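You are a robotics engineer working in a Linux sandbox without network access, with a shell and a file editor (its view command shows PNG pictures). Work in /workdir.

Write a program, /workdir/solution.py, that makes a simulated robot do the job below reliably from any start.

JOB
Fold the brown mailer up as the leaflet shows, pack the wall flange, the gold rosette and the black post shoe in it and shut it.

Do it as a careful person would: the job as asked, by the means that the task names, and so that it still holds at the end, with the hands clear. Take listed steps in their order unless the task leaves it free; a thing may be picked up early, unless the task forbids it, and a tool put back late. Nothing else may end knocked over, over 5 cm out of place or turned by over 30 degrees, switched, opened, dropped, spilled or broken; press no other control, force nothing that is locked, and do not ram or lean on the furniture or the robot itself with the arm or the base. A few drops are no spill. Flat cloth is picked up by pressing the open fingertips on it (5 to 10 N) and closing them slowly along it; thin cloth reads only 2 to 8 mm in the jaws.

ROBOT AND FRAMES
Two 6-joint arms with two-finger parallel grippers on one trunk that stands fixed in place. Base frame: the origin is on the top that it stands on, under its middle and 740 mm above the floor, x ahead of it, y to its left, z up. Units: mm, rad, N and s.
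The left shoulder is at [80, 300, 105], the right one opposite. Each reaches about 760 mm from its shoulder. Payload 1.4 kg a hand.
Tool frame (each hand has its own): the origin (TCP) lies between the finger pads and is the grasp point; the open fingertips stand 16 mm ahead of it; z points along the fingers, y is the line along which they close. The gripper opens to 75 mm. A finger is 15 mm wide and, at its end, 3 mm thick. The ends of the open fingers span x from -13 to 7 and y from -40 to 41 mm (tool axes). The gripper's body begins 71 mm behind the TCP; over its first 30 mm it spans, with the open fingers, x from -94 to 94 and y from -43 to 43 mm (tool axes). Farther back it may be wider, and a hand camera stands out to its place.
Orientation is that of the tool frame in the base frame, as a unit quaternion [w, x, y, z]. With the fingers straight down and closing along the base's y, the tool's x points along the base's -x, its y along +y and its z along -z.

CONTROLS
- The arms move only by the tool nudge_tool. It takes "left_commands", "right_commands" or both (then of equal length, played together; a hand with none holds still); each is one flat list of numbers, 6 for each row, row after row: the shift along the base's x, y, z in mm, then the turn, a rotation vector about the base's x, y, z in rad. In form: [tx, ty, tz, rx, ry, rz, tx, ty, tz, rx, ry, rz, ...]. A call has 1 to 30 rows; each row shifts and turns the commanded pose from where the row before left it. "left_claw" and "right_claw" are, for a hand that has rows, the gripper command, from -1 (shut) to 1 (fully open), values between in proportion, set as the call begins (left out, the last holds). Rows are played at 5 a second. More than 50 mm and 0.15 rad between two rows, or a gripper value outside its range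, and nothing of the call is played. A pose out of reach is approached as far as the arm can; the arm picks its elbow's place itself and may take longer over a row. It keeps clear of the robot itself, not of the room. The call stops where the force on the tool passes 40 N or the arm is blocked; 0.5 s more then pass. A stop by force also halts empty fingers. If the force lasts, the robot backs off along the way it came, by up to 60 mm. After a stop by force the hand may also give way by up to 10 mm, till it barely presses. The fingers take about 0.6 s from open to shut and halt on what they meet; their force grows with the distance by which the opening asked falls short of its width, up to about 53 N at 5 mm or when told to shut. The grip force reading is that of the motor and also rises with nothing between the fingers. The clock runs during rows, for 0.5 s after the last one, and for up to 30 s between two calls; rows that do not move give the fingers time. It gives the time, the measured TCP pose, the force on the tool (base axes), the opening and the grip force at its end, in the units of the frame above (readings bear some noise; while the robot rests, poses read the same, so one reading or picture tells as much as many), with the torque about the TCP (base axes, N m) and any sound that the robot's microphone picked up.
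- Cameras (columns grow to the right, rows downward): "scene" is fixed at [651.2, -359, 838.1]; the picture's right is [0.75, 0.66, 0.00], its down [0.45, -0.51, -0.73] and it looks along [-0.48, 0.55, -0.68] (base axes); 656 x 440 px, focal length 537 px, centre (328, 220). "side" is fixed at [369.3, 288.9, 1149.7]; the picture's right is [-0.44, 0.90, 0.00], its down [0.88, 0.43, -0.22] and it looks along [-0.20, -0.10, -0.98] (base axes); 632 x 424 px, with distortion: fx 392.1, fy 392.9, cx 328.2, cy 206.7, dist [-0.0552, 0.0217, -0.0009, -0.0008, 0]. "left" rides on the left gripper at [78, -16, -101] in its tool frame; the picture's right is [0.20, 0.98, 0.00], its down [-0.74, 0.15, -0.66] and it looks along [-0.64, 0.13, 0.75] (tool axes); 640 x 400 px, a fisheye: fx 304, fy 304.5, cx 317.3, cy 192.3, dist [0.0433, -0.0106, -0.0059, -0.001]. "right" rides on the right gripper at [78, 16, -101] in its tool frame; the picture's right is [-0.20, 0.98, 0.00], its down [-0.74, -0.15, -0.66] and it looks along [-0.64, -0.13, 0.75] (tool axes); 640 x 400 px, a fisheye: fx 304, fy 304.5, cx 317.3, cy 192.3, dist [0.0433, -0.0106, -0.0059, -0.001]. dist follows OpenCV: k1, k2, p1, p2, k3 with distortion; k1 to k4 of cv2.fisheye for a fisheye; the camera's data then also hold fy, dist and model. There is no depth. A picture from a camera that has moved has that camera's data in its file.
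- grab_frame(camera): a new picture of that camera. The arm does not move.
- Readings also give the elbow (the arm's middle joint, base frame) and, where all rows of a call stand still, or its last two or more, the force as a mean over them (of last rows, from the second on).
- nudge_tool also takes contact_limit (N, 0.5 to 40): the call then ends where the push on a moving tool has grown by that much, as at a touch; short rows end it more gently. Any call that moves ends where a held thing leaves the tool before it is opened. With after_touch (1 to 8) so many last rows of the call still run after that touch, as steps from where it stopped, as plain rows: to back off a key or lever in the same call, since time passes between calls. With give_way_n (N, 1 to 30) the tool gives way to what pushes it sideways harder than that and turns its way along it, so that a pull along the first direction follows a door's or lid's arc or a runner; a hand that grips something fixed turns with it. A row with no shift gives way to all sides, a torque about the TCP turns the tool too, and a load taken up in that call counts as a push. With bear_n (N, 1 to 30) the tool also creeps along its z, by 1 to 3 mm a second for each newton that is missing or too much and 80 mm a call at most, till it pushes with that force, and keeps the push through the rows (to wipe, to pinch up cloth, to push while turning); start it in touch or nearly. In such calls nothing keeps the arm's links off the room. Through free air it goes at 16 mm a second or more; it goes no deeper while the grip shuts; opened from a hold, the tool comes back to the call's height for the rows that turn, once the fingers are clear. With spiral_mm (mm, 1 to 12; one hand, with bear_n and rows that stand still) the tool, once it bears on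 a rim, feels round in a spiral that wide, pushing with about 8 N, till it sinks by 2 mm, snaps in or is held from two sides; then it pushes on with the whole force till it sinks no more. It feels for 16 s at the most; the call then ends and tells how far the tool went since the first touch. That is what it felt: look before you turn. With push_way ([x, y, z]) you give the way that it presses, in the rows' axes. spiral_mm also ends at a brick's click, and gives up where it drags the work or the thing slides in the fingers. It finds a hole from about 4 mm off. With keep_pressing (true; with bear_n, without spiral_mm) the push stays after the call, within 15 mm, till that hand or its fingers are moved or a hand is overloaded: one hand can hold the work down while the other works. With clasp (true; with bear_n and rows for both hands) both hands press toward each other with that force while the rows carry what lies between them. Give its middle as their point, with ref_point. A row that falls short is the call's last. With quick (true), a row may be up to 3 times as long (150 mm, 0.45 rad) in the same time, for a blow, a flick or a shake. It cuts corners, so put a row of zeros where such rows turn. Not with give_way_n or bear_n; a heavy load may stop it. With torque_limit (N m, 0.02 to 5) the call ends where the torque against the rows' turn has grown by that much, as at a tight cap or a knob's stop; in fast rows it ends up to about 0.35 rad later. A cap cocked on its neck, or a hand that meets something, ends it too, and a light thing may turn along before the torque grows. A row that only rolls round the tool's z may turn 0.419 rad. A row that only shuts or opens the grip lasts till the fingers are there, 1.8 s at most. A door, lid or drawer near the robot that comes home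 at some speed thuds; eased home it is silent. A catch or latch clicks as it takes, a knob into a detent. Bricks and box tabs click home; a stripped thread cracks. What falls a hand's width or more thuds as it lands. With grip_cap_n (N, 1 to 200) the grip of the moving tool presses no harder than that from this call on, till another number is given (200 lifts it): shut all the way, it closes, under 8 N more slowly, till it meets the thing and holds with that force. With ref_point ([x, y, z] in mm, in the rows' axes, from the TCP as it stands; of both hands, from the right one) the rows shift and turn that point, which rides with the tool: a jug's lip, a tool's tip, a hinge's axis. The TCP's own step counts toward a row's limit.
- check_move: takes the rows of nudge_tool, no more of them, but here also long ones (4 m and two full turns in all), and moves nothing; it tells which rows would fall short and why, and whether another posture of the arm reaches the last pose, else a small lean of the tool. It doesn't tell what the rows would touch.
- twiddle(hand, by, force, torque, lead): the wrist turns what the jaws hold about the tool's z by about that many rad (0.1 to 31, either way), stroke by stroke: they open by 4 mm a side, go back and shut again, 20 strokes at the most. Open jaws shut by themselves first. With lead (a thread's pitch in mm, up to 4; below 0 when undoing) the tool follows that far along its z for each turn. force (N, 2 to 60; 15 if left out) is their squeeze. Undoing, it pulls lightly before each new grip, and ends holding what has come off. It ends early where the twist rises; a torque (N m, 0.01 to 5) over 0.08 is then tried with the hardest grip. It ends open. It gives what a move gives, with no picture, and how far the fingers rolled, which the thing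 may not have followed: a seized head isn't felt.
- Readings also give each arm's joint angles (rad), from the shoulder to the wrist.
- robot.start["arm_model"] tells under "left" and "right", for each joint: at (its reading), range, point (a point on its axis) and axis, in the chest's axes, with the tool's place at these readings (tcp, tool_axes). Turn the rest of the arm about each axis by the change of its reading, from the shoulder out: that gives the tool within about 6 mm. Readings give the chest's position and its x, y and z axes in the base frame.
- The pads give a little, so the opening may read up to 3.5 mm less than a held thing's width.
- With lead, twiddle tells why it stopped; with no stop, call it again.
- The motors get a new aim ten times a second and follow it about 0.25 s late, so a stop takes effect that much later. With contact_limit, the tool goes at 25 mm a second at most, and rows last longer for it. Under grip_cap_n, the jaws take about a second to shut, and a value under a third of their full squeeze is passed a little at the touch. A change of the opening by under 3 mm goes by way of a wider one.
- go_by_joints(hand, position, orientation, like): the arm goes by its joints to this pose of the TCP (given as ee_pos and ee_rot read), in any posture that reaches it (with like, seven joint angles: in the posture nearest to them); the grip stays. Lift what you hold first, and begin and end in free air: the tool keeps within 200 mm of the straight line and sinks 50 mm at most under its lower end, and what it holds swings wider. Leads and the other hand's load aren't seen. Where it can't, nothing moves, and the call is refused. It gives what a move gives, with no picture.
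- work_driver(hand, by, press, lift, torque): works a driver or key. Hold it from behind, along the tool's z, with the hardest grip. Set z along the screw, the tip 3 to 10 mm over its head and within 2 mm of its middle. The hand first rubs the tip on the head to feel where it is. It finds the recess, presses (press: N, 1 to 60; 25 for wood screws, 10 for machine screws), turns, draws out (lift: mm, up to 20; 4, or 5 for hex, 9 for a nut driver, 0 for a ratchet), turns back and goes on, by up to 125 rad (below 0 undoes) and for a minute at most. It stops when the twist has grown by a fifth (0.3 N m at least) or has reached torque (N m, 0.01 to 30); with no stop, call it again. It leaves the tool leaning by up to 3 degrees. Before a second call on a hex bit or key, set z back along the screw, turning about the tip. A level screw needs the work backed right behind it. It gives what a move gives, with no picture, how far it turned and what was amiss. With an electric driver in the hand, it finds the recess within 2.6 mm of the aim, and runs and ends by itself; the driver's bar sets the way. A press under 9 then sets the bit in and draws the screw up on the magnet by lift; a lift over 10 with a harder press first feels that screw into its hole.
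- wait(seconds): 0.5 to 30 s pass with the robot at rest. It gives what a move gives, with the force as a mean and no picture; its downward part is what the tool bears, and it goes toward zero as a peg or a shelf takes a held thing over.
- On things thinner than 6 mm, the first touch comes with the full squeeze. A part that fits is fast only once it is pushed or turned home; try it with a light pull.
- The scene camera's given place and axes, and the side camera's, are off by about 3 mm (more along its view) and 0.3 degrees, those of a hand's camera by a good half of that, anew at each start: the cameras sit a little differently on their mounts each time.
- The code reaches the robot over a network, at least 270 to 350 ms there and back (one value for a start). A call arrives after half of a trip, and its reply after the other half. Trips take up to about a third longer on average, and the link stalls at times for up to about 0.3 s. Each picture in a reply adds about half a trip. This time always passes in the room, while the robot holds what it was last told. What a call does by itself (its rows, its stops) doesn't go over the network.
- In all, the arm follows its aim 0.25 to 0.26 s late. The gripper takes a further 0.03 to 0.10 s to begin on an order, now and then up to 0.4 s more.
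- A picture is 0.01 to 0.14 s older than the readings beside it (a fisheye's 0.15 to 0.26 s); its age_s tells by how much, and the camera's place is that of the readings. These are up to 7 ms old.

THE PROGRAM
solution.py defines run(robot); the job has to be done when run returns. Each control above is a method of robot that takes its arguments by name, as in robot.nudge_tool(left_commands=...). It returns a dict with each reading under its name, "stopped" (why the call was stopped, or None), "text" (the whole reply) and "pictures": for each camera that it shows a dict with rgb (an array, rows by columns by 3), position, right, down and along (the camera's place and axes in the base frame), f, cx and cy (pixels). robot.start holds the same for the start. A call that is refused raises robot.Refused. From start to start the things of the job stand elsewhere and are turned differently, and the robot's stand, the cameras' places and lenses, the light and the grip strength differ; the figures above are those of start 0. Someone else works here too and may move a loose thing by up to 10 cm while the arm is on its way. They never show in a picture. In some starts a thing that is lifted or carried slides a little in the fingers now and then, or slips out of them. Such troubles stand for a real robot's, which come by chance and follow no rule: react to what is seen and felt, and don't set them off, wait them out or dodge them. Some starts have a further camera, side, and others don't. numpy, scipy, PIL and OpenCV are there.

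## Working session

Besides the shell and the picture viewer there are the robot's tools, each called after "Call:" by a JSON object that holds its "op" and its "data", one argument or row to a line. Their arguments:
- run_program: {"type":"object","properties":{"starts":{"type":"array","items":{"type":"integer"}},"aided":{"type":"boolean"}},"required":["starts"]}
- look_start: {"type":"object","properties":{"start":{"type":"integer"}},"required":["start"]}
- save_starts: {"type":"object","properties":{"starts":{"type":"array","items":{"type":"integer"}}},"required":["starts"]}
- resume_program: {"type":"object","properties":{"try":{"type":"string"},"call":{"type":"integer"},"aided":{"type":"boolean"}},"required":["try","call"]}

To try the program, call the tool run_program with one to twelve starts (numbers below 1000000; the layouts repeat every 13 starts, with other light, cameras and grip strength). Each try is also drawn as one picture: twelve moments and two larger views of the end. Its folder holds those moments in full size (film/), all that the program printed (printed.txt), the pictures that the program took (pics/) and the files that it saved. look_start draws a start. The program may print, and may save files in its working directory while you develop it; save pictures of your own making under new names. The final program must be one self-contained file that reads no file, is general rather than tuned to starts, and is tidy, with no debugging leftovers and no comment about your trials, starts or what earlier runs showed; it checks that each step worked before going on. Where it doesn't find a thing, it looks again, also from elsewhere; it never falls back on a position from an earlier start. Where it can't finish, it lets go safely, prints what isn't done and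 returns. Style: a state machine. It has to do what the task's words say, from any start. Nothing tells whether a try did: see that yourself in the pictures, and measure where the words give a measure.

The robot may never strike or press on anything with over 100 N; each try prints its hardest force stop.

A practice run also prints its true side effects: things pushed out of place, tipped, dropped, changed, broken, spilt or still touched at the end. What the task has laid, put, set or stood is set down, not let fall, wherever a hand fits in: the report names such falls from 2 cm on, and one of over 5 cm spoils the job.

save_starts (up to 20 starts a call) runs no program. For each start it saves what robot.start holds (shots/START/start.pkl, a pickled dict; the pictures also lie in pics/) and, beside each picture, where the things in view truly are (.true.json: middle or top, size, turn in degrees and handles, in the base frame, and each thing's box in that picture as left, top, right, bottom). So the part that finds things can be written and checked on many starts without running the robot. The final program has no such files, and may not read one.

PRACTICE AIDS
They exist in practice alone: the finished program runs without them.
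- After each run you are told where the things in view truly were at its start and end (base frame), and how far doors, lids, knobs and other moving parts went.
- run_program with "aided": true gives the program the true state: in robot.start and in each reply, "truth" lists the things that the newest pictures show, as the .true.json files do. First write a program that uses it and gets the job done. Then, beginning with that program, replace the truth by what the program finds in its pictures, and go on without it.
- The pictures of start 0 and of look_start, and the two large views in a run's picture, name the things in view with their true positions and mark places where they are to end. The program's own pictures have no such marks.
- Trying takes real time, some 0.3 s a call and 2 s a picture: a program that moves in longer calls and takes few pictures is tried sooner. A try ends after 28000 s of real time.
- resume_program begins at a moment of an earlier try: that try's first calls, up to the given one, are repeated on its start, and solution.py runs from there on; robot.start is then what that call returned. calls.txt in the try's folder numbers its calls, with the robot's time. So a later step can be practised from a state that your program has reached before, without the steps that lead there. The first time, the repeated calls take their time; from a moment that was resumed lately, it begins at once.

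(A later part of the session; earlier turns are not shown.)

```bash
cd /workdir; ls; wc -l src/*.py; ls dev; cat solution.py; cat dev/h2.py; cat dev/load.py; cat dev/d.py
```

```text
bak
crop.py
dev
last.sh
lay.py
lg.sh
mont.py
pics
runs
shots
solution.py
src
start0
v
   142 src/m0_head.py
   177 src/m1_arm.py
   142 src/m2_mailer.py
   400 src/m3_sight.py
    47 src/m3b_parts.py
   303 src/m4_plan.py
   153 src/m5_body.py
   148 src/m5_eyes.py
   695 src/m6_ops.py
   208 src/m7_job.py
  2415 total
__pycache__
bd.py
cal1.pkl
cal12.pkl
cal12n.pkl
caln0.pkl
caln12.pkl
caln3.pkl
caln8.pkl
cam.py
d.py
e24.py
ed.py
fake.py
fm.py
g1.py
g2.py
g3.py
g4.py
guard.npy
guard.py
guardS.pkl
h.py
h2.py
k0.py
kin.py
lib0.py
lib1.py
lib2.py
load.py
log.txt
m6_old1.py
m6_old2.py
meas12.pkl
seq.py
shape.py
t1.py
t10.py
t11.py
t12.py
t13.py
t14.py
t15.py
t16.py
t17.py
t18.py
t2.py
t20.py
t21.py
t22.py
t23.py
t24.py
t25.py
t26.py
t27.py
t3.py
t4.py
t5.py
t6.py
t7.py
t8.py
t9.py
tab.py
u1.py
u2.py
u3.py
u4.py
u5.py
u6.py
u7.py
u8.py
u9.py
v1.py
v2.py
v3.py
v4.py
w1.py
w2.py
w3.py
w4.py
import sys; sys.path.insert(0,'/workdir/dev')
from h2 import *
def run(robot):
    robot=Spy(robot); log('t0',time.strftime('%X'),os.getpid())
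    w=World(); b=Body(robot,w); e=Eyes(b,w)
    V=e.survey()
    log(w.place,robot.true.place,[f'{a:.0f}/{s:.2f}' for a,s in (support([v],w) for v in V)])
    for h in HANDS: log(h,np.degrees(b.arms[h].offsets[:6]),b.arms[h].offsets[6:],e.cameras[h].offsets)
    pickle.dump({h:b.arms[h].offsets for h in HANDS},open('cal.pkl','wb'))
    P=np.array(list(robot.true.parts.values()))
    if len(P):
        h=LEFT if P[0,1]>0 else RIGHT; robot.tag='parts'
        v=e.view_of(h,P); e.view_of(h,P,v)
    log('t1',time.strftime('%X'),robot.spent,robot.last['time_s'],time.process_time())
"""dev harness for the whole program: logging and saving of pictures"""
import sys,traceback
sys.path.insert(0,'/workdir/dev')
from d import *
LOG=open('log.txt','w'); T0=time.time()
def log(*a): print(*a,file=LOG,flush=True)
class Spy:
    def __init__(s,r): s.r=r; s.n=0; s.start=dict(r.start); s.Refused=r.Refused; s.tag=''; s.last=r.start; s.spent={}; s.true=World(); note(s.true,r.start.get('truth') or [])
    def __getattr__(s,n):
        def f(**k):
            t=time.time(); r=getattr(s.r,n)(**k); s.n+=1; s.text=r['text']; s.spent[n]=s.spent.get(n,0)+vec(1,time.time()-t)
            if 'left_ee_pos' in r: s.last=r
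            if n=='grab_frame':
                c=k['camera']; p=r['pictures'][c]; note(s.true,r.get('truth') or [])
                pickle.dump(dict(cam=c,tag=s.tag,pic=p,truth=r.get('truth'),read={a:b for a,b in s.last.items() if a not in('pictures','truth','text')}),open(f'p{s.n:03d}.pkl','wb'))
            return r
        return f
import glob
def source(pat='m*.py'): return ''.join(open(f).read() for f in sorted(glob.glob('/workdir/src/'+pat)))
def load(g,pat='m*.py'):
    for f in sorted(glob.glob('/workdir/src/'+pat)): exec(compile(open(f).read(),f,'exec'),g)
"""offline data helpers"""
import sys,os,pickle,glob,time,json
sys.path.insert(0,'/workdir/dev')
from load import load
load(globals())
np.set_printoptions(precision=1,suppress=True,linewidth=200)
NAMES={'front wall':'front','back wall':'back','lid':'lid','tuck flap':'tuck'}
for w,s in (('left',-1),('right',1)):
    for a,b in (('front ear','front ear'),('back ear','back ear'),('outer wall','outer'),('wall top','top'),('inner wall','inner'),('lid wing','wing')): NAMES[w+' '+a]=(b,s)
def short(n): return n if isinstance(n,str) else ('R' if n[1]>0 else 'L')+{'front ear':'Fe','back ear':'Be','outer':'o','top':'t','inner':'i','wing':'w'}[n[0]]
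def fmt(a,seen=None): return ' '.join(f"{short(n)}={v:.0f}{'' if seen is None or n in seen else '?'}" for n,v in a.items() if abs(v)>1)
def note(w,T):
    seen=set()
    for t in T:
        n=NAMES.get(t['name'].replace('brown mailer ',''))
        if n: w.angles[n]=t['now']; seen.add(n)
        if t['name'] in PARTS: w.parts[t['name']]=vec(*t['centre'][:2],t['foot_top_z'][0])
        if t['name']=='brown mailer': w.place=vec(*t['centre'][:2],t['yaw']); seen.add('base')
        if t['name']=='order board': w.board=on_table([*t['centre'][:2],t['yaw']])
    return seen
def armsof(read,cal=None):
    arms={h:Arm(h) for h in HANDS}
    for hand,arm in arms.items():
        w,x,y,z=read[hand+"_ee_rot"]; tcp=frame(Rotation.from_quat([x,y,z,w]).as_matrix(),read[hand+"_ee_pos"])
        arm.q=arm.aim=backward(hand,tcp@TCP_TO_TIPS)[0]; arm.opening=read[hand+"_gripper_width"]
        if cal: arm.offsets=cal[hand].copy()
    return arms
def shot(n):
    s=pickle.load(open(f'/workdir/shots/{n}/start.pkl','rb')); w=World()
    for f in glob.glob(f'/workdir/shots/{n}/pics/*.true.json'): note(w,json.load(open(f))['things'])
    arms=armsof(s); V={}
    for c,p in s['pictures'].items(): V[c]=View(Camera(c,arms.get(c)),p,arms); V[c].rgb=p['rgb']
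    return w,V,arms
def draw(v,place,angles,sc=2,slack=1,spheres=False,label=''):
    im=cv2.resize(v.rgb[:,:,::-1],None,fx=sc,fy=sc,interpolation=cv2.INTER_CUBIC)
    e=Edges(v,place,angles); s=e.support(slack)/e.weights
    for p,t,sd,x in zip(e.pixels,e.tangents,e.side,s):
        c=((0,255,0) if sd else (255,255,0)) if x>.2 else ((0,0,255) if sd else (255,0,255))
        a,b=((p+.5+k*t)*sc-.5 for k in(-1,1)); cv2.line(im,tuple((a*16).astype(int)),tuple((b*16).astype(int)),c,1,cv2.LINE_AA,4)
    if spheres:
        for c,r in zip(*v.blockers): cv2.circle(im,tuple((v.pixels(c)*sc).astype(int)),int(r/norm(c)*v.focal[0]*sc),(255,128,0),1)
    cv2.putText(im,label,(5,20),0,.6,(255,255,255),2)
    return im
def sheet(ims,cols,out='/workdir/v/a.png',scale=1):
    H,W=max(i.shape[0] for i in ims),max(i.shape[1] for i in ims)
    ims=[np.pad(i,((0,H-i.shape[0]),(0,W-i.shape[1]),(0,0))) for i in ims]; ims+=[ims[0]*0]*(-len(ims)%cols)
    M=np.vstack([np.hstack(ims[i:i+cols]) for i in range(0,len(ims),cols)])
    cv2.imwrite(out,M if scale==1 else cv2.resize(M,None,fx=scale,fy=scale,interpolation=cv2.INTER_AREA))
def runviews(d,cal=None,sel=None):
    """views of a run, with shared cameras and arms; each has .n .tag .truth"""
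    arms={h:Arm(h) for h in HANDS}; cams={}; V=[]
    if cal:
        for h in HANDS: arms[h].offsets=cal[h].copy()
    for f in sorted(glob.glob(d+'/p[0-9]*.pkl'),key=lambda f:int(os.path.basename(f)[1:-4])):
        n=int(os.path.basename(f)[1:-4])
        if sel and not sel(n): continue
        p=pickle.load(open(f,'rb'))
        for h,a in armsof(p['read']).items(): arms[h].q=a.q; arms[h].opening=a.opening
        c=cams.setdefault(p['cam'],Camera(p['cam'],arms.get(p['cam'])))
        if cal and 'cam'+p['cam'] in cal: c.offsets=cal['cam'+p['cam']].copy()
        v=View(c,p['pic'],arms); v.rgb=p['pic']['rgb']; v.n=n; v.tag=p['tag']; v.truth=p['truth']; V.append(v)
    return V,arms,cams
def moments(V,w):
    """group views taken with nothing moved in between; yields (views, true world)"""
    G=[]
    for v in V:
        if G and v.n==G[-1][-1].n+1: G[-1].append(v)
        else: G.append([v])
    for g in G:
        seen=set()
        for v in g: seen|=note(w,v.truth)
        yield g,replace(w,place=w.place.copy(),angles=dict(w.angles),parts=dict(w.parts)),seen
```

```bash
cd /workdir; cat src/m7_job.py; cat src/m5_eyes.py
```

```text
# ------------------------------------------------------------------------------- state machine

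class State(Enum):
    SURVEY = "finding the mailer"
    FIND_PARTS = "finding the parts"
    FLAPS = "folding up the front wall and the back ears"
    BACK_WALL = "raising the back wall"
    STATION = "sliding the mailer to where both hands reach it"
    EARS = "folding in the front ears"
    SIDE_WALLS = "rolling in the side walls"
    PACK = "packing the parts"
    LID_FLAPS = "folding the tuck flap and the wings"
    WINGS = "bringing the wings in"
    TUCK = "shutting the lid"
    INSPECT = "checking that the mailer stays shut"
    DONE = "done"


MOST_VISITS = 24        # to one state
MOST_SETBACKS = 14


class Job:
    """Each state has a method of its name. That does one step, if what was last seen calls for one, and returns the next state."""

    def __init__(self, robot):
        self.world = World()
        self.body = Body(robot, self.world)
        self.eyes = Eyes(self.body, self.world)
        self.state, self.visits = State.SURVEY, Counter()
        self.setbacks = 0
        self.slides = 0         # since the last other step
        self.undo = []          # what has to be done, from last to first, if the present step fails
        self.latest = None      # the hand and the last pose of the latest stroke
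        self.unsure = set()     # parts that have to be looked for again
        self.packed = []

    def run(self):
        try:
            while self.state is not State.DONE:
                self.advance()
            print("The mailer is folded, packed and shut.")
        except (GiveUp, self.body.robot.Refused) as reason:
            self.unwind()
            self.clear_hands()
            states = list(State)
            print(f"Stopped: {reason}. Not done:", "; ".join(state.value for state in states[states.index(self.state):-1]))

    def advance(self):
        self.visits[self.state] += 1
        if self.visits[self.state] > MOST_VISITS:
            raise GiveUp("no progress in " + self.state.value)
        try:
            self.state = getattr(self, self.state.name.lower())()
        except Setback as setback:
            self.recover(setback)

    # The states

    def survey(self):
        self.eyes.survey(with_hands=self.setbacks > 1)
        return State.FIND_PARTS

    def find_parts(self):
        """The parts lie in a row along their board, which the hands and the mailer have to keep clear of."""
        self.eyes.find_parts(list(PARTS))
        row = np.array(list(self.world.parts.values()))
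        middle = row.mean(0)
        x, y, _ = np.linalg.svd(row - middle)[2][0]
        self.world.board = on_table((middle[0], middle[1], np.degrees(np.arctan2(-x, y))))
        return State.FLAPS

    def flaps(self):
        return self.work_on(flap_steps(self.world), State.BACK_WALL)

    def back_wall(self):
        if self.world.angles["back"] > 30:
            return State.STATION
        if self.world.angles["back"] < 10 and flap_steps(self.world):
            return State.FLAPS
        return self.work_on([back_wall_step(self.world)])

    def station(self):
        legs = self.body.planner.way_to(MAIN_STATION) if self.slides < 3 else []
        if legs:
            self.slide(legs)
            return State.STATION
        self.slides = 0
        return State.PACK if all(is_locked(self.world.angles, s) for s in (1, -1)) else State.EARS

    def ears(self):
        return self.work_on(ear_steps(self.world), State.SIDE_WALLS)

    def side_walls(self):
        if ear_steps(self.world):
            return State.EARS
        return self.work_on([roll_in_step(self.world, s) for s in (1, -1) if not is_locked(self.world.angles, s)], State.STATION)

    def pack(self):
        name = next((name for name in PARTS if name not in self.packed), None)
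        if name is None:
            return State.LID_FLAPS
        if name in self.unsure:
            self.eyes.find_parts([name])
            self.unsure.remove(name)
        elif not self.world.holds(self.world.parts[name][None])[0]:
            self.work_on([pack_step(self.body.planner, name)])
            if name in self.unsure or not self.world.holds(self.world.parts[name][None])[0] or self.eyes.sees_packed(self.latest[0], name):
                return State.PACK
            self.unsure.add(name)
        else:
            self.packed.append(name)
        return State.PACK

    def lid_flaps(self):
        due = [(name, last) for name, last in (("tuck", 98), (("wing", 1), 95), (("wing", -1), 95)) if self.world.angles[name] < 33]
        return self.work_on(lid_flap_steps(self.world, *due[0]) if due else [], State.WINGS)

    def wings(self):
        """Wings that are between the walls keep the lid low; caught on the walls' tops, they do not."""
        angles = self.world.angles
        inside = angles["lid"] > 33 and all(angles["wing", s] > 72 for s in (1, -1))
        return self.work_on([] if inside else [wings_step(self.world)], State.TUCK)

    def tuck(self):
        slope = lid_slope(self.world.angles)
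        if slope < 7:
            return State.INSPECT
        if slope > 65:
            return State.WINGS
        return self.work_on([shut_step(self.world) if slope < 22 else tuck_step(self.world)])

    def inspect(self):
        self.clear_hands()
        self.body.wait(5)
        self.eyes.look([RIGHT], {"lid": (30, 100)})
        if lid_slope(self.world.angles) > 7:
            return State.TUCK
        self.clear_hands()
        return State.DONE

    # What the states have in common

    def work_on(self, steps, then=None):
        """Do the best of these steps, or slide the mailer to where it can be done; with no step left, go on to then."""
        if not steps:
            return then
        step, ways, legs = self.body.planner.choose(steps, slide=self.slides < 3)
        if step is None:
            self.slides = 0
            self.eyes.look([HANDS[self.setbacks % 2]], {})
            raise Setback("there is no way to " + steps[0].name)
        if legs:
            self.slide(legs)
        else:
            self.slides = 0
            self.attempt(step.run, ways, step.sweep)
        return self.state

    def slide(self, legs):
        self.slides += 1
        for way, path in legs:
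            self.attempt(partial(slide, path), [way])
            off = self.world.place - path[-1]
            if norm(vec(off[0], off[1], 2 * wrap(off[2]))) > 25:
                return

    def attempt(self, run, ways, sweep=()):
        """Do a step with these strokes, and look at what has come of it."""
        passed = [dict(self.world.angles)]
        self.undo, self.latest = [], None
        try:
            self.body.park(OTHER[ways[-1].hand])
            run(self, *ways)
            self.undo = []
        except Setback as setback:
            passed += sweep
            if self.latest:
                self.body.planner.shunned.append(self.latest)
            self.recover(setback)
        passed.append(self.world.angles)
        spans = {name: sorted(angles[name] for angles in passed) for name in free_hinges(self.world.angles)}
        self.eyes.look([way.hand for way in ways], {name: (max(span[0] - 12, -6), span[-1] + 20) for name, span in spans.items() if np.ptp(span) > 6})

    def recover(self, setback):
        print(f"Setback in {self.state.value}: {setback}.")
        self.unwind()
        if isinstance(setback, Lost):
            self.unsure.add(setback.name)
        self.setbacks += 1
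        if self.setbacks > MOST_SETBACKS:
            raise GiveUp("too much went wrong in " + self.state.value)

    def unwind(self):
        while self.undo:
            with suppress(Setback):
                self.undo.pop()()

    def clear_hands(self):
        for hand in HANDS:
            with suppress(Setback):
                self.body.park(hand)


def run(robot):
    Job(robot).run()


# ------------------------------------------------------------------------------------- looking

ANYWHERE = grid(range(40, 300, 16), range(-330, 331, 16), range(0, 360, 6))        # places of the mailer
NEARBY = grid(range(-132, 133, 12), range(-132, 133, 12), range(-60, 61, 6))
TABLE_MIDDLE, TABLE_REACH = vec(180, 0, 0), (240, 760)
TOUR = grid((230, 20), (560, 280, -280, -560), [0])[[0, 4, 1, 3, 7, 2]]
SURE = 0.5      # a part that fits this well is taken to be there


class Eyes:
    """Takes pictures and brings the world up to date with them."""

    def __init__(self, body, world):
        self.body, self.world = body, world
        pictures = body.robot.start["pictures"]
        self.cameras = {name: Camera(name, body.arms.get(name)) for name in pictures}
        self.mounts = {hand: View(self.cameras[hand], pictures[hand], body.arms).mount for hand in HANDS}
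        self.tracker = None

    def view(self, name):
        return View(self.cameras[name], self.body.robot.grab_frame(camera=name)["pictures"][name], self.body.arms)

    def fixed_views(self):
        return [self.view(name) for name in self.cameras if name not in HANDS]

    def view_of(self, hand, points, unlike=(), steep=25):
        """Take the hand to where its camera sees these points well; returns the view from there in a list, if it got there."""
        others = [view.q for view in unlike if view.camera.name == hand]
        pose = self.body.planner.vantage(hand, self.mounts[hand], points, others, steep)
        if pose is not None:
            with suppress(Setback):
                self.body.travel(hand, pose, None if self.body.arms[hand].loaded else 75)
                self.body.wait(0.5)
                return [self.view(hand)]
        return []

    def mailer_points(self):
        return carry(self.world.pose, card_points(self.world.angles))

    def survey(self, with_hands):
        """Find the flat blank, and learn from it how the arms and cameras truly stand."""
        tracker = self.tracker = Tracker(self.world, list(self.cameras.values()))
        self.world.place = None
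        views = self.fixed_views()
        for hand in HANDS if with_hands else ():
            views += self.view_of(hand, TABLE_MIDDLE + 200 * RING)
            self.body.park(hand)
        self.world.place = TABLE_MIDDLE
        if not tracker.update(views, {}, ANYWHERE):
            self.world.place = None
            raise Setback("the mailer is not to be seen")
        for hand in HANDS:
            taken, fitted = [], 0
            for _ in range(5):
                for view in self.view_of(hand, self.mailer_points(), taken):
                    taken.append(view)
                    if not fitted:
                        tracker.align_wrist(view)
                    fitted += tracker.update([view], {})
            self.body.park(hand)
            if fitted < 3 or not tracker.update(self.fixed_views(), {}):
                raise Setback("the mailer did not lie still for the survey")

    def look(self, hands, ranges):
        """Find the mailer again after these hands have worked on it; ranges tell what has become of some of its hinges."""
        world, tracker, ranges = self.world, self.tracker, dict(ranges)
        raised_lid = world.angles["back"] > 10
        tracker.loosen({name: 10 if name in ranges else 3 if name == "lid" and raised_lid else 2 if world.angles[name] > 5 else 0.7
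                        for name in free_hinges(world.angles)})
        tracker.loosen({"place": (5, 5, 2.5), **{arm: Arm.drift for arm in self.body.arms.values()}})
        views, taken, found = [self.view(hand) for hand in hands], [], False
        for hand in (hands[0], hands[0], OTHER[hands[0]]):
            fresh = self.view_of(hand, self.mailer_points(), taken)
            views, taken = views + fresh + (self.fixed_views() if ranges or taken or not fresh else []), taken + fresh
            if tracker.update(views, ranges) or (not found and self.find_again(views + self.fixed_views(), ranges)):
                views, found = [], True
                if not ranges:
                    return
            ranges = {name: (low - 10, high + 10) for name, (low, high) in ranges.items()}
        if not found:
            raise GiveUp("the mailer can no longer be made out")

    def find_again(self, views, ranges):
        self.tracker.loosen({"place": (20, 20, 6)})
        return self.tracker.update(views, ranges, self.world.place + NEARBY)

    def confirm(self, hand):
        """A last look before a stroke, since the mailer may have been moved while the hand was on its way."""
        tracker, views = self.tracker, [self.view(hand)]
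        tracker.loosen({"place": (1.5, 1.5, 0.5), self.body.arms[hand]: Arm.drift})
        tracker.loosen({name: 1.0 for name in free_hinges(self.world.angles) if self.world.angles[name] > 5 or name == "lid"})
        if tracker.support(views)[0] < 40 or not tracker.update(views, {}):
            views += self.fixed_views()
            if tracker.support(views)[0] > 60 and not tracker.update(views, {}):
                raise Setback("the mailer is not where it was")

    def confirm_part(self, hand, name):
        """The same for a part."""
        planned = self.world.parts[name]
        spot, fit = find_part([self.view(hand)], name, planned + grid(range(-12, 13, 4), range(-12, 13, 4), [0]))
        self.world.parts[name] = spot
        if fit < SURE - 0.05 or norm(spot - planned) > 16:
            raise Lost(name)

    def find_parts(self, names):
        """Look for parts from close by: where they were, where the fixed cameras suggest, and then all over the table.

        The flange comes last, since the others are as round as it and it has no colour of its own."""
        world, missing, taken = self.world, [name for name in (ROSETTE, SHOE, FLANGE) if name in names], []

        def search(views, name, centre, reach):
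            return find_part(views, name, world.spots(centre, reach, set(world.parts) - set(missing)))

        def guesses():
            yield from [world.parts[name] for name in missing if name in world.parts]
            views = self.fixed_views()
            for _ in range(3):
                yield search(views, missing[0], TABLE_MIDDLE, TABLE_REACH)[0]
            yield from TOUR

        for guess in guesses():
            hand = LEFT if guess[1] > 0 else RIGHT
            self.body.park(OTHER[hand])
            for view in self.view_of(hand, guess + 120 * RING, taken, 55):
                taken.append(view)
                for name in list(missing):
                    spot, fit = search([view], name, guess, 200)
                    if fit < SURE + 0.05:
                        break
                    world.parts[name] = spot
                    missing.remove(name)
            if not missing:
                return
        raise GiveUp("not to be found: the " + ", the ".join(missing))

    def sees_packed(self, hand, name):
        """Whether a part shows in the mailer."""
        world, views = self.world, [self.view(hand)]
        spots = world.spots(world.pose[:3, 3], 90, set(PARTS) - {name})
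        spots = spots[world.holds(spots)]
        for tries in itertools.count():
            if find_part(views[-1:], name, spots)[1] > SURE - 0.05:
                return True
            if tries == 2:
                return False
            views += self.view_of(hand, spots[::20], views, 70)
```

```bash
cd /workdir; cat src/m0_head.py src/m1_arm.py src/m2_mailer.py
```

```text
"""Fold a roll-end mailer, pack three fittings in it and shut it.

Lengths are in mm, angles in degrees (joint angles in rad). A pose is a 4 x 4 matrix. A hand's pose
is that of the point midway between its fingertips, with the tool's axes.
"""
import itertools
import re
from collections import Counter
from contextlib import suppress
from dataclasses import dataclass, field, replace
from enum import Enum
from functools import cached_property, lru_cache, partial

import cv2
import numpy as np
from scipy.linalg import block_diag
from scipy.spatial.transform import Rotation

LEFT, RIGHT = "left", "right"
HANDS = (LEFT, RIGHT)
SIGN = {LEFT: 1.0, RIGHT: -1.0}
OTHER = {LEFT: RIGHT, RIGHT: LEFT}
EX, EY, EZ = np.eye(3)


class Setback(Exception):
    """A step did not go as planned; it may be tried again after a new look."""


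class Lost(Setback):
    """A part is not where it was last seen."""

    def __init__(self, name):
        super().__init__(f"the {name} is not where it was")
        self.name = name


class GiveUp(Exception):
    """The job cannot be finished."""


# ------------------------------------------------------------------------------------ geometry

def sin(angle):
    return np.sin(np.radians(angle))


def cos(angle):
    return np.cos(np.radians(angle))


def wrap(angle):
    return (angle + 180) % 360 - 180


def vec(*values):
    return np.array(values, float)


def norm(v):
    return np.sqrt(np.einsum("...i,...i", v, v))


def cross(a, b):
    return a[..., [1, 2, 0]] * b[..., [2, 0, 1]] - a[..., [2, 0, 1]] * b[..., [1, 2, 0]]


def grid(*values):
    return np.array(list(itertools.product(*values)), float)


def rotation(axis, radians):
    """Rotation matrices about one unit axis, for any array of angles."""
    x, y, z = axis
    k = np.array([[0, -z, y], [z, 0, -x], [-y, x, 0]])
    a = np.asarray(radians, float)[..., None, None]
    return np.eye(3) + np.sin(a) * k + (1 - np.cos(a)) * (k @ k)


def rotvec(matrix):
    return Rotation.from_matrix(matrix).as_rotvec()


def frame(axes, origin):
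    axes, origin = np.asarray(axes, float), np.asarray(origin, float)
    out = np.zeros(np.broadcast_shapes(axes.shape[:-2], origin.shape[:-1]) + (4, 4))
    out[..., :3, :3], out[..., :3, 3], out[..., 3, 3] = axes, origin, 1
    return out


def shift(offset):
    return frame(np.eye(3), offset)


def turn(axis, angle, about=(0, 0, 0)):
    """A turn about the line along axis through the point about."""
    r = rotation(axis, np.radians(angle))
    return frame(r, about - r @ np.asarray(about, float))


def twist(values):
    """The pose for a shift and a rotation vector, given as six numbers."""
    return frame(Rotation.from_rotvec(values[3:], degrees=True).as_matrix(), values[:3])


def inverse(pose):
    r = np.swapaxes(pose[..., :3, :3], -1, -2)
    return frame(r, -(r @ pose[..., :3, 3:])[..., 0])


def carry(pose, points):
    """Points (n x 3) given in a pose's axes, in the axes that the pose is given in."""
    return points @ np.swapaxes(pose[..., :3, :3], -1, -2) + pose[..., None, :3, 3]


def on_table(place):
    """The pose of a place (x, y, yaw) on the table."""
    place = np.asarray(place, float)
    return frame(rotation(EZ, np.radians(place[..., 2])), place * (1, 1, 0))


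def blend(a, b, steps):
    """Poses on the straight way from a (left out) to b."""
    t = np.arange(1, steps + 1)[:, None] / steps
    spin = Rotation.from_rotvec(t * rotvec(b[:3, :3] @ a[:3, :3].T)).as_matrix()
    return list(frame(spin @ a[:3, :3], a[:3, 3] + t * (b[:3, 3] - a[:3, 3])))


def hand_at(point, up, camera, tilt=0):
    """The hand with its fingertips at point and its wrist along up, then tilted towards its camera."""
    return frame(np.stack([camera, cross(camera, up), -up], 1), point) @ turn(EY, -tilt)


def cylinder_gap(points, centre, radius, top):
    out = np.hypot(points[..., 0] - centre[0], points[..., 1] - centre[1]) - radius
    over = points[..., 2] - top
    return np.hypot(np.maximum(out, 0), np.maximum(over, 0)) + np.minimum(np.maximum(out, over), 0)


def block_gap(points, pose, half):
    d = np.abs((points - pose[:3, 3]) @ pose[:3, :3]) - half
    return norm(np.maximum(d, 0)) + np.minimum(d.max(-1), 0)


# ---------------------------------------------------------------------------------------- arms

JOINT_LOW = vec(-2.58309, -1.53589, 0.03491, -1.53589, 0.03491, -2.05949)
JOINT_HIGH = vec(3.01942, 2.05949, 3.05433, 1.53589, 3.10669, 2.05949)
STIFFNESS = vec(80, 80, 80, 10, 10, 10) * 1000          # N mm / rad
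SAG = np.radians([0, 0.065, 0.065, 0.45, 0.45, 0])      # give beyond the encoders, per N m of weight
TRUNK_LEAN = vec(0, 0, 0, 0, -0.7, 0)
UPPER_ARM, FOREARM, WRIST = 264.0, vec(245, 0, 60), 74.0
TCP_TO_TIPS = shift((-3, 0, 16))
WRIST_TO_TIPS = vec(41, 0, 182.3)
TOOL_AXES = np.array([[0, 0, 1.0], [0, 1, 0], [-1, 0, 0]])

# Spheres (x, distance from the pad, height over the tips, radius) that fill a finger and the rest of the hand.
FINGER = np.array([(3, 4, 14, 4), (-6, 4, 14, 4), (4, 6, 26, 6.5), (-8, 6, 26, 6.5), (-20, 5, 26, 5),
                   (2, 9, 38, 9), (-15, 9, 38, 9), (-34, 7, 38, 7), (-1, 12, 52, 12), (-24, 12, 52, 12),
                   (-45, 11, 52, 11), (-62, 9, 54, 9), (-4, 15, 66, 15), (-30, 15, 66, 15), (-55, 14, 66, 14),
                   (-82, 12, 68, 12)], float)
PALM = np.array([(x, y, 86, 13) for x in (0, -27, -54, -81) for y in (-32, -11, 11, 32)]
                + [(-41, 0, d, 30) for d in (115, 145)]
                + [(-78, 0, 106, 14), (15, -4, 131, 9), (35, -7, 131, 9), (55, -11, 130, 9), (91, -16, 122, 22)], float)
# The corners of the larger shape that the controller keeps clear of the robot itself.
GUARDED = np.array([(13, 42, -6), (3, -48, -8), (-117, 42, -106), (0, 75, -86), (-69, 72, -77), (-128, -30, -94),
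                    (10, -68, -83), (-71, -83, -93), (103, -19, -146), (78, -26, -91), (-82, -16, -136),
                    (35, -16, -164), (-41, 0, -46)], float)
GUARD_RADII = np.array([16] * len(GUARDED) + [40] + [48] * 9, np.float32)      # then the wrist and the links


@dataclass
class Links:
    """Points on the joints' axes, from the shoulder out, the axes themselves and the hand's pose."""
    points: list
    axes: list
    pose: np.ndarray


def forward(hand, q):
    s = SIGN[hand]
    q = np.asarray(q, float)
    base = vec(60, 300 * s, 105) + 0 * q[..., :3]
    r1 = rotation(EZ, -s * q[..., 0])
    r2 = r1 @ rotation(EY, q[..., 1])
    r3 = r2 @ rotation(EY, q[..., 2] - np.pi / 2)
    r4 = r3 @ rotation(EY, q[..., 3])
    r5 = r4 @ rotation(EZ, s * (q[..., 4] - np.pi / 2))
    tool = r5 @ rotation(EX, -s * q[..., 5]) @ TOOL_AXES
    shoulder = base + 20 * r1[..., 0]
    elbow = shoulder + UPPER_ARM * r2[..., 2]
    knuckle = elbow + r3 @ FOREARM
    wrist = knuckle + WRIST * r4[..., 0]
    across = r1[..., 1]
    return Links([base, shoulder, elbow, knuckle, wrist, wrist],
                 [-s * r1[..., 2], across, across, across, s * r4[..., 2], -s * r5[..., 0]],
                 frame(tool, wrist + tool @ WRIST_TO_TIPS))


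def backward(hand, pose):
    """Joint angles for a pose, and by how many degrees the arm falls short of being stretched or folded."""
    s = SIGN[hand]
    tool = pose[..., :3, :3]
    d = pose[..., :3, 3] - tool @ WRIST_TO_TIPS - vec(60, 300 * s, 105)
    heading = np.arctan2(d[..., 1], d[..., 0])
    local = rotation(EZ, -heading) @ tool
    swing = np.arcsin(np.clip(local[..., 1, 2], -1, 1))
    pitch = (np.arctan2(-local[..., 2, 2], local[..., 0, 2]) + np.pi / 2) % (2 * np.pi) - np.pi / 2
    out = np.hypot(d[..., 0], d[..., 1]) - 20 - WRIST * np.cos(pitch)
    rise = d[..., 2] + WRIST * np.sin(pitch)
    fore = norm(FOREARM)
    c = (out ** 2 + rise ** 2 - UPPER_ARM ** 2 - fore ** 2) / (2 * UPPER_ARM * fore)
    bend = np.arccos(np.clip(c, -1, 1))
    q2 = np.arctan2(out, rise) - np.arctan2(fore * np.sin(bend), UPPER_ARM + fore * np.cos(bend))
    q3 = bend + np.arctan2(FOREARM[2], FOREARM[0])
    roll = rotation(EZ, -swing) @ rotation(EY, -pitch) @ local @ TOOL_AXES.T
    q = np.stack([-s * heading, q2, q3, pitch - q2 - q3 + np.pi / 2, np.pi / 2 + s * swing,
                  -s * np.arctan2(roll[..., 2, 1], roll[..., 1, 1])], -1)
    return q, 100 * (0.93 - np.abs(c))


def joint_margin(q):
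    return np.degrees(np.minimum(q - JOINT_LOW, JOINT_HIGH - q).min(-1))


def joint_torques(links, force, point):
    return np.stack([(cross(point - p, force) * a).sum(-1) for p, a in zip(links.points, links.axes)], -1)


def sag(hand, q):
    links = forward(hand, q)
    _, shoulder, elbow, knuckle, wrist, _ = links.points
    centre = links.pose[..., :3, 3] - 106 * links.pose[..., :3, 2]
    masses = ((1.2, (shoulder + elbow) / 2), (1.0, (elbow + knuckle) / 2), (0.45, (knuckle + wrist) / 2),
              (0.4, wrist), (0.7, centre))
    return SAG * sum(joint_torques(links, -9.81e-3 * mass * EZ, point) * (np.arange(6) <= i + 1)
                     for i, (mass, point) in enumerate(masses))


def hand_spheres(hand, opening):
    """Centres, in the hand's axes, and radii."""
    fingers = [FINGER[:, :3] * (1, s, -1) + (0, s * opening / 2, 0) for s in (1, -1)]
    return (np.vstack(fingers + [PALM[:, :3] * (1, SIGN[hand], -1)]),
            np.concatenate([FINGER[:, 3], FINGER[:, 3], PALM[:, 3]]))


def along(a, b, fractions):
    return a[..., None, :] + (b - a)[..., None, :] * np.asarray(fractions, float)[:, None]


def arm_spheres(hand, links, opening, loaded):
    _, shoulder, elbow, knuckle, wrist, _ = links.points
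    centres, radii = hand_spheres(hand, opening)
    if loaded:
        centres, radii = np.vstack([centres, -5 * EZ]), np.append(radii, opening / 2)
    parts = [carry(links.pose, centres), along(wrist, knuckle, (0, 0.5, 1)),
             along(knuckle, elbow, np.arange(1, 7) / 6), along(elbow, shoulder, np.arange(1, 7) / 6)]
    return np.concatenate(parts, -2), np.concatenate([radii, [38] * 3, [33] * 6, [42] * 6])


def guarded_points(hand, links):
    _, shoulder, elbow, knuckle, wrist, _ = links.points
    return np.concatenate([carry(links.pose, GUARDED * (1, SIGN[hand], 1)), wrist[..., None, :],
                           along(knuckle, elbow, np.arange(5) / 5), along(elbow, shoulder, np.arange(4) / 4)], -2)


def body_gap(hand, links):
    """How far the arm is from where the controller stops it short of the robot's own body."""
    points = guarded_points(hand, links)
    own = points[..., :len(GUARDED) + 1, :]
    shoulder, upper = links.points[1][..., None, :], (links.points[2] - links.points[1])[..., None, :]
    t = np.clip(((own - shoulder) * upper).sum(-1, keepdims=True) / UPPER_ARM ** 2, 0, 1)
    return np.minimum.reduce([(cylinder_gap(points, (0, 0), 8, 1e4) - GUARD_RADII).min(-1),
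                              cylinder_gap(points, (0, 0), 50, 85).min(-1),
                              cylinder_gap(own, (30, 300), 92, 137).min(-1),
                              cylinder_gap(own, (30, -300), 92, 137).min(-1),
                              norm(own - shoulder - t * upper).min(-1) - 47])


def arms_gap(a, b):
    """The same between the guarded points of two arms."""
    square = (a * a).sum(-1)[..., :, None] + (b * b).sum(-1)[..., None, :] - 2 * a @ np.swapaxes(b, -1, -2)
    return (np.sqrt(np.maximum(square, 0)) - GUARD_RADII - GUARD_RADII[:, None]).min((-1, -2))


class Arm:
    """One arm, with the offsets between what its motors read and where it truly is."""
    doubt = np.r_[np.radians([0.6, 0.6, 0.6, 4, 3, 3]), 18, 12, 4, 0.5, 0.5, 0.1]
    drift = np.r_[np.radians([0.02, 0.02, 0.02, 0.08, 0.08, 0.08]), 0.3, 0.3, 0.3, 0, 0, 0]

    def __init__(self, hand):
        self.hand = hand
        self.offsets = np.zeros(12)     # six joints, then the mount's shift and turn
        self.aim = None                 # the joint angles last commanded
        self.q = None                   # the joint angles last read
        self.opening = 75.0
        self.loaded = False             # whether it carries a part
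        self.force = np.zeros(3)

    @property
    def mount(self):
        base = shift((60, 300 * SIGN[self.hand], 105))
        return base @ twist(self.offsets[6:] + TRUNK_LEAN) @ inverse(base)

    def links(self, q=None):
        q, mount = self.q if q is None else q, self.mount
        links = forward(self.hand, q + self.offsets[:6] + sag(self.hand, q))
        return Links([p @ mount[:3, :3].T + mount[:3, 3] for p in links.points], [a @ mount[:3, :3].T for a in links.axes],
                     mount @ links.pose)

    @property
    def pose(self):
        return self.links().pose

    def solve(self, pose):
        """Motor angles that truly bring the hand to pose, and their margin in degrees."""
        q, slack = backward(self.hand, inverse(self.mount) @ pose)
        q = q - self.offsets[:6] - sag(self.hand, q)
        return q, np.minimum(slack, joint_margin(q))


# -------------------------------------------------------------------------------------- mailer
# The mailer's own axes: the origin is under the middle of its base, y points to the lid, z up.

CARD = 3.0


@dataclass
class Panel:
    """A convex piece of the blank, hinged to its parent; out points from the hinge across the piece."""
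    parent: str
    hinge: np.ndarray
    out: np.ndarray
    outline: np.ndarray

    def __post_init__(self):
        self.hinge, self.out = vec(*self.hinge, CARD / 2), vec(*self.out, 0)
        self.axis = cross(self.out, EZ)
        ring = np.array(self.outline, float)
        edges = np.roll(ring, -1, 0) - ring
        if (ring[:, 0] * edges[:, 1] - ring[:, 1] * edges[:, 0]).sum() < 0:
            ring = ring[::-1]
            edges = np.roll(ring, -1, 0) - ring
        self.outline = ring
        self.normals = edges[:, ::-1] * (1, -1) / norm(edges)[:, None]
        self.reach = (self.normals * ring).sum(1)

    def covers(self, point):
        return (self.normals @ point < self.reach).all()


def cut_blank():
    def strip(half, near, far):
        return [(-half, near), (half, near), (half, far), (-half, far)]

    tuck = [(82.5, 237.3), (82.5, 281), (79.8, 291), (72.5, 298.3), (62.5, 301)]
    panels = {"base": Panel("", (0, 0), (0, 1), strip(98.2, -56.5, 56.5)),
              "front": Panel("base", (0, -56.5), (0, -1), strip(95, -56.5, -127)),
              "back": Panel("base", (0, 56.5), (0, 1), strip(95, 56.5, 127.5)),
              "lid": Panel("back", (0, 127.5), (0, 1), strip(87, 127.5, 237.3)),
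              "tuck": Panel("lid", (0, 237.3), (0, 1), tuck + [(-x, y) for x, y in tuck[::-1]])}
    ear = np.array([(95, 59.5), (143, 59.5), (147, 63), (147, 108.5), (123, 123.5), (95, 125.5)])
    wing = np.array([(87, 130.5), (97, 132), (108, 136.5), (120, 144), (127, 150), (140, 165), (149, 177.5),
                     (149, 208), (87, 229.5)])
    for s in (1, -1):
        def side(parent, near, far, half_near, half_far):
            return Panel(parent, (s * near, 0), (s, 0), [(s * near, -half_near), (s * far, -half_far),
                                                         (s * far, half_far), (s * near, half_near)])

        panels["front ear", s] = Panel("front", (s * 95, -86), (s, 0), ear * (s, -1))
        panels["back ear", s] = Panel("back", (s * 95, 86), (s, 0), ear * (s, 1))
        panels["wing", s] = Panel("lid", (s * 87, 193), (s, 0), wing * (s, 1))
        panels["outer", s] = side("base", 98.2, 169.2, 57.5, 57.5)
        panels["top", s] = side(("outer", s), 169.2, 176, 53, 53)
        panels["inner", s] = side(("top", s), 176, 245, 53, 48)
    return panels


PANELS = cut_blank()
HINGES = [name for name in PANELS if name != "base"]


def kind(name):
    return name if isinstance(name, str) else name[0]


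def unfold(angles):
    """For each panel, the pose that takes it from the flat blank to where these hinge angles put it."""
    return panel_poses(tuple(angles[name] for name in HINGES))


@lru_cache(500)
def panel_poses(angles):
    poses = {"base": np.eye(4)}
    for name, angle in zip(HINGES, angles):
        panel = PANELS[name]
        poses[name] = poses[panel.parent] @ turn(panel.axis, angle, panel.hinge)
    return poses


def card_gap(angles, centres, radii, skip=()):
    """The least gap between spheres, given in the mailer's axes, and its panels."""
    points, gap = np.ascontiguousarray(centres.reshape(-1, 3).T), 1e6
    for name, pose in unfold(angles).items():
        if name not in skip:
            panel, local = PANELS[name], pose[:3, :3].T @ (points - pose[:3, 3:])
            beyond = (panel.normals @ local[:2] - panel.reach[:, None]).max(0, initial=0)
            gap = np.minimum(gap, beyond ** 2 + (local[2] - CARD / 2) ** 2)
    return (np.sqrt(gap).reshape(centres.shape[:-1]) - radii).min(-1) - CARD / 2


def card_points(angles):
    """Points along all edges of the mailer, in its own axes."""
    points = []
    for name, pose in unfold(angles).items():
        ring = PANELS[name].outline
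        for a, b in zip(ring, np.roll(ring, -1, 0)):
            n = int(norm(b - a) // 45) + 1
            points.append(carry(pose, along(vec(*a, CARD / 2), vec(*b, CARD / 2), np.arange(n) / n)))
    return np.vstack(points)


def side_wall(s):
    """The panels that make up a finished side wall."""
    return [(part, s) for part in ("outer", "top", "inner", "front ear", "back ear")]


def is_locked(angles, s):
    return angles["outer", s] > 80 and angles["top", s] + angles["inner", s] > 170


def free_hinges(angles):
    return [name for name in HINGES if not any(is_locked(angles, s) and name in side_wall(s) for s in (1, -1))]


def set_after(held):
    """The angle to which a crease springs back after being held at an angle."""
    return 0.63 * (held - 8)


def held_for(rest):
    return rest / 0.63 + 8


# --------------------------------------------------------------------------------------- parts

@dataclass
class Part:
    """A round fitting whose outer wall is as high as rim."""
    width: float
    height: float
    rim: float
    circles: list       # the radius and height of its round edges
    berth: tuple        # where it goes in the mailer


FLANGE, ROSETTE, SHOE = "wall flange", "gold rosette", "black post shoe"
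PARTS = {FLANGE: Part(54, 17, 10, [(27, 8), (21, 13), (12.5, 17)], (43, 21)),
         ROSETTE: Part(50, 17, 8, [(25, 6), (20, 9), (14, 12)], (-44, 22)),
         SHOE: Part(48, 16, 14, [(24, 14), (24, 3), (12, 16)], (0, -15))}
BOARD = vec(110, 260, 15)       # the board that they lie on, in a row
```

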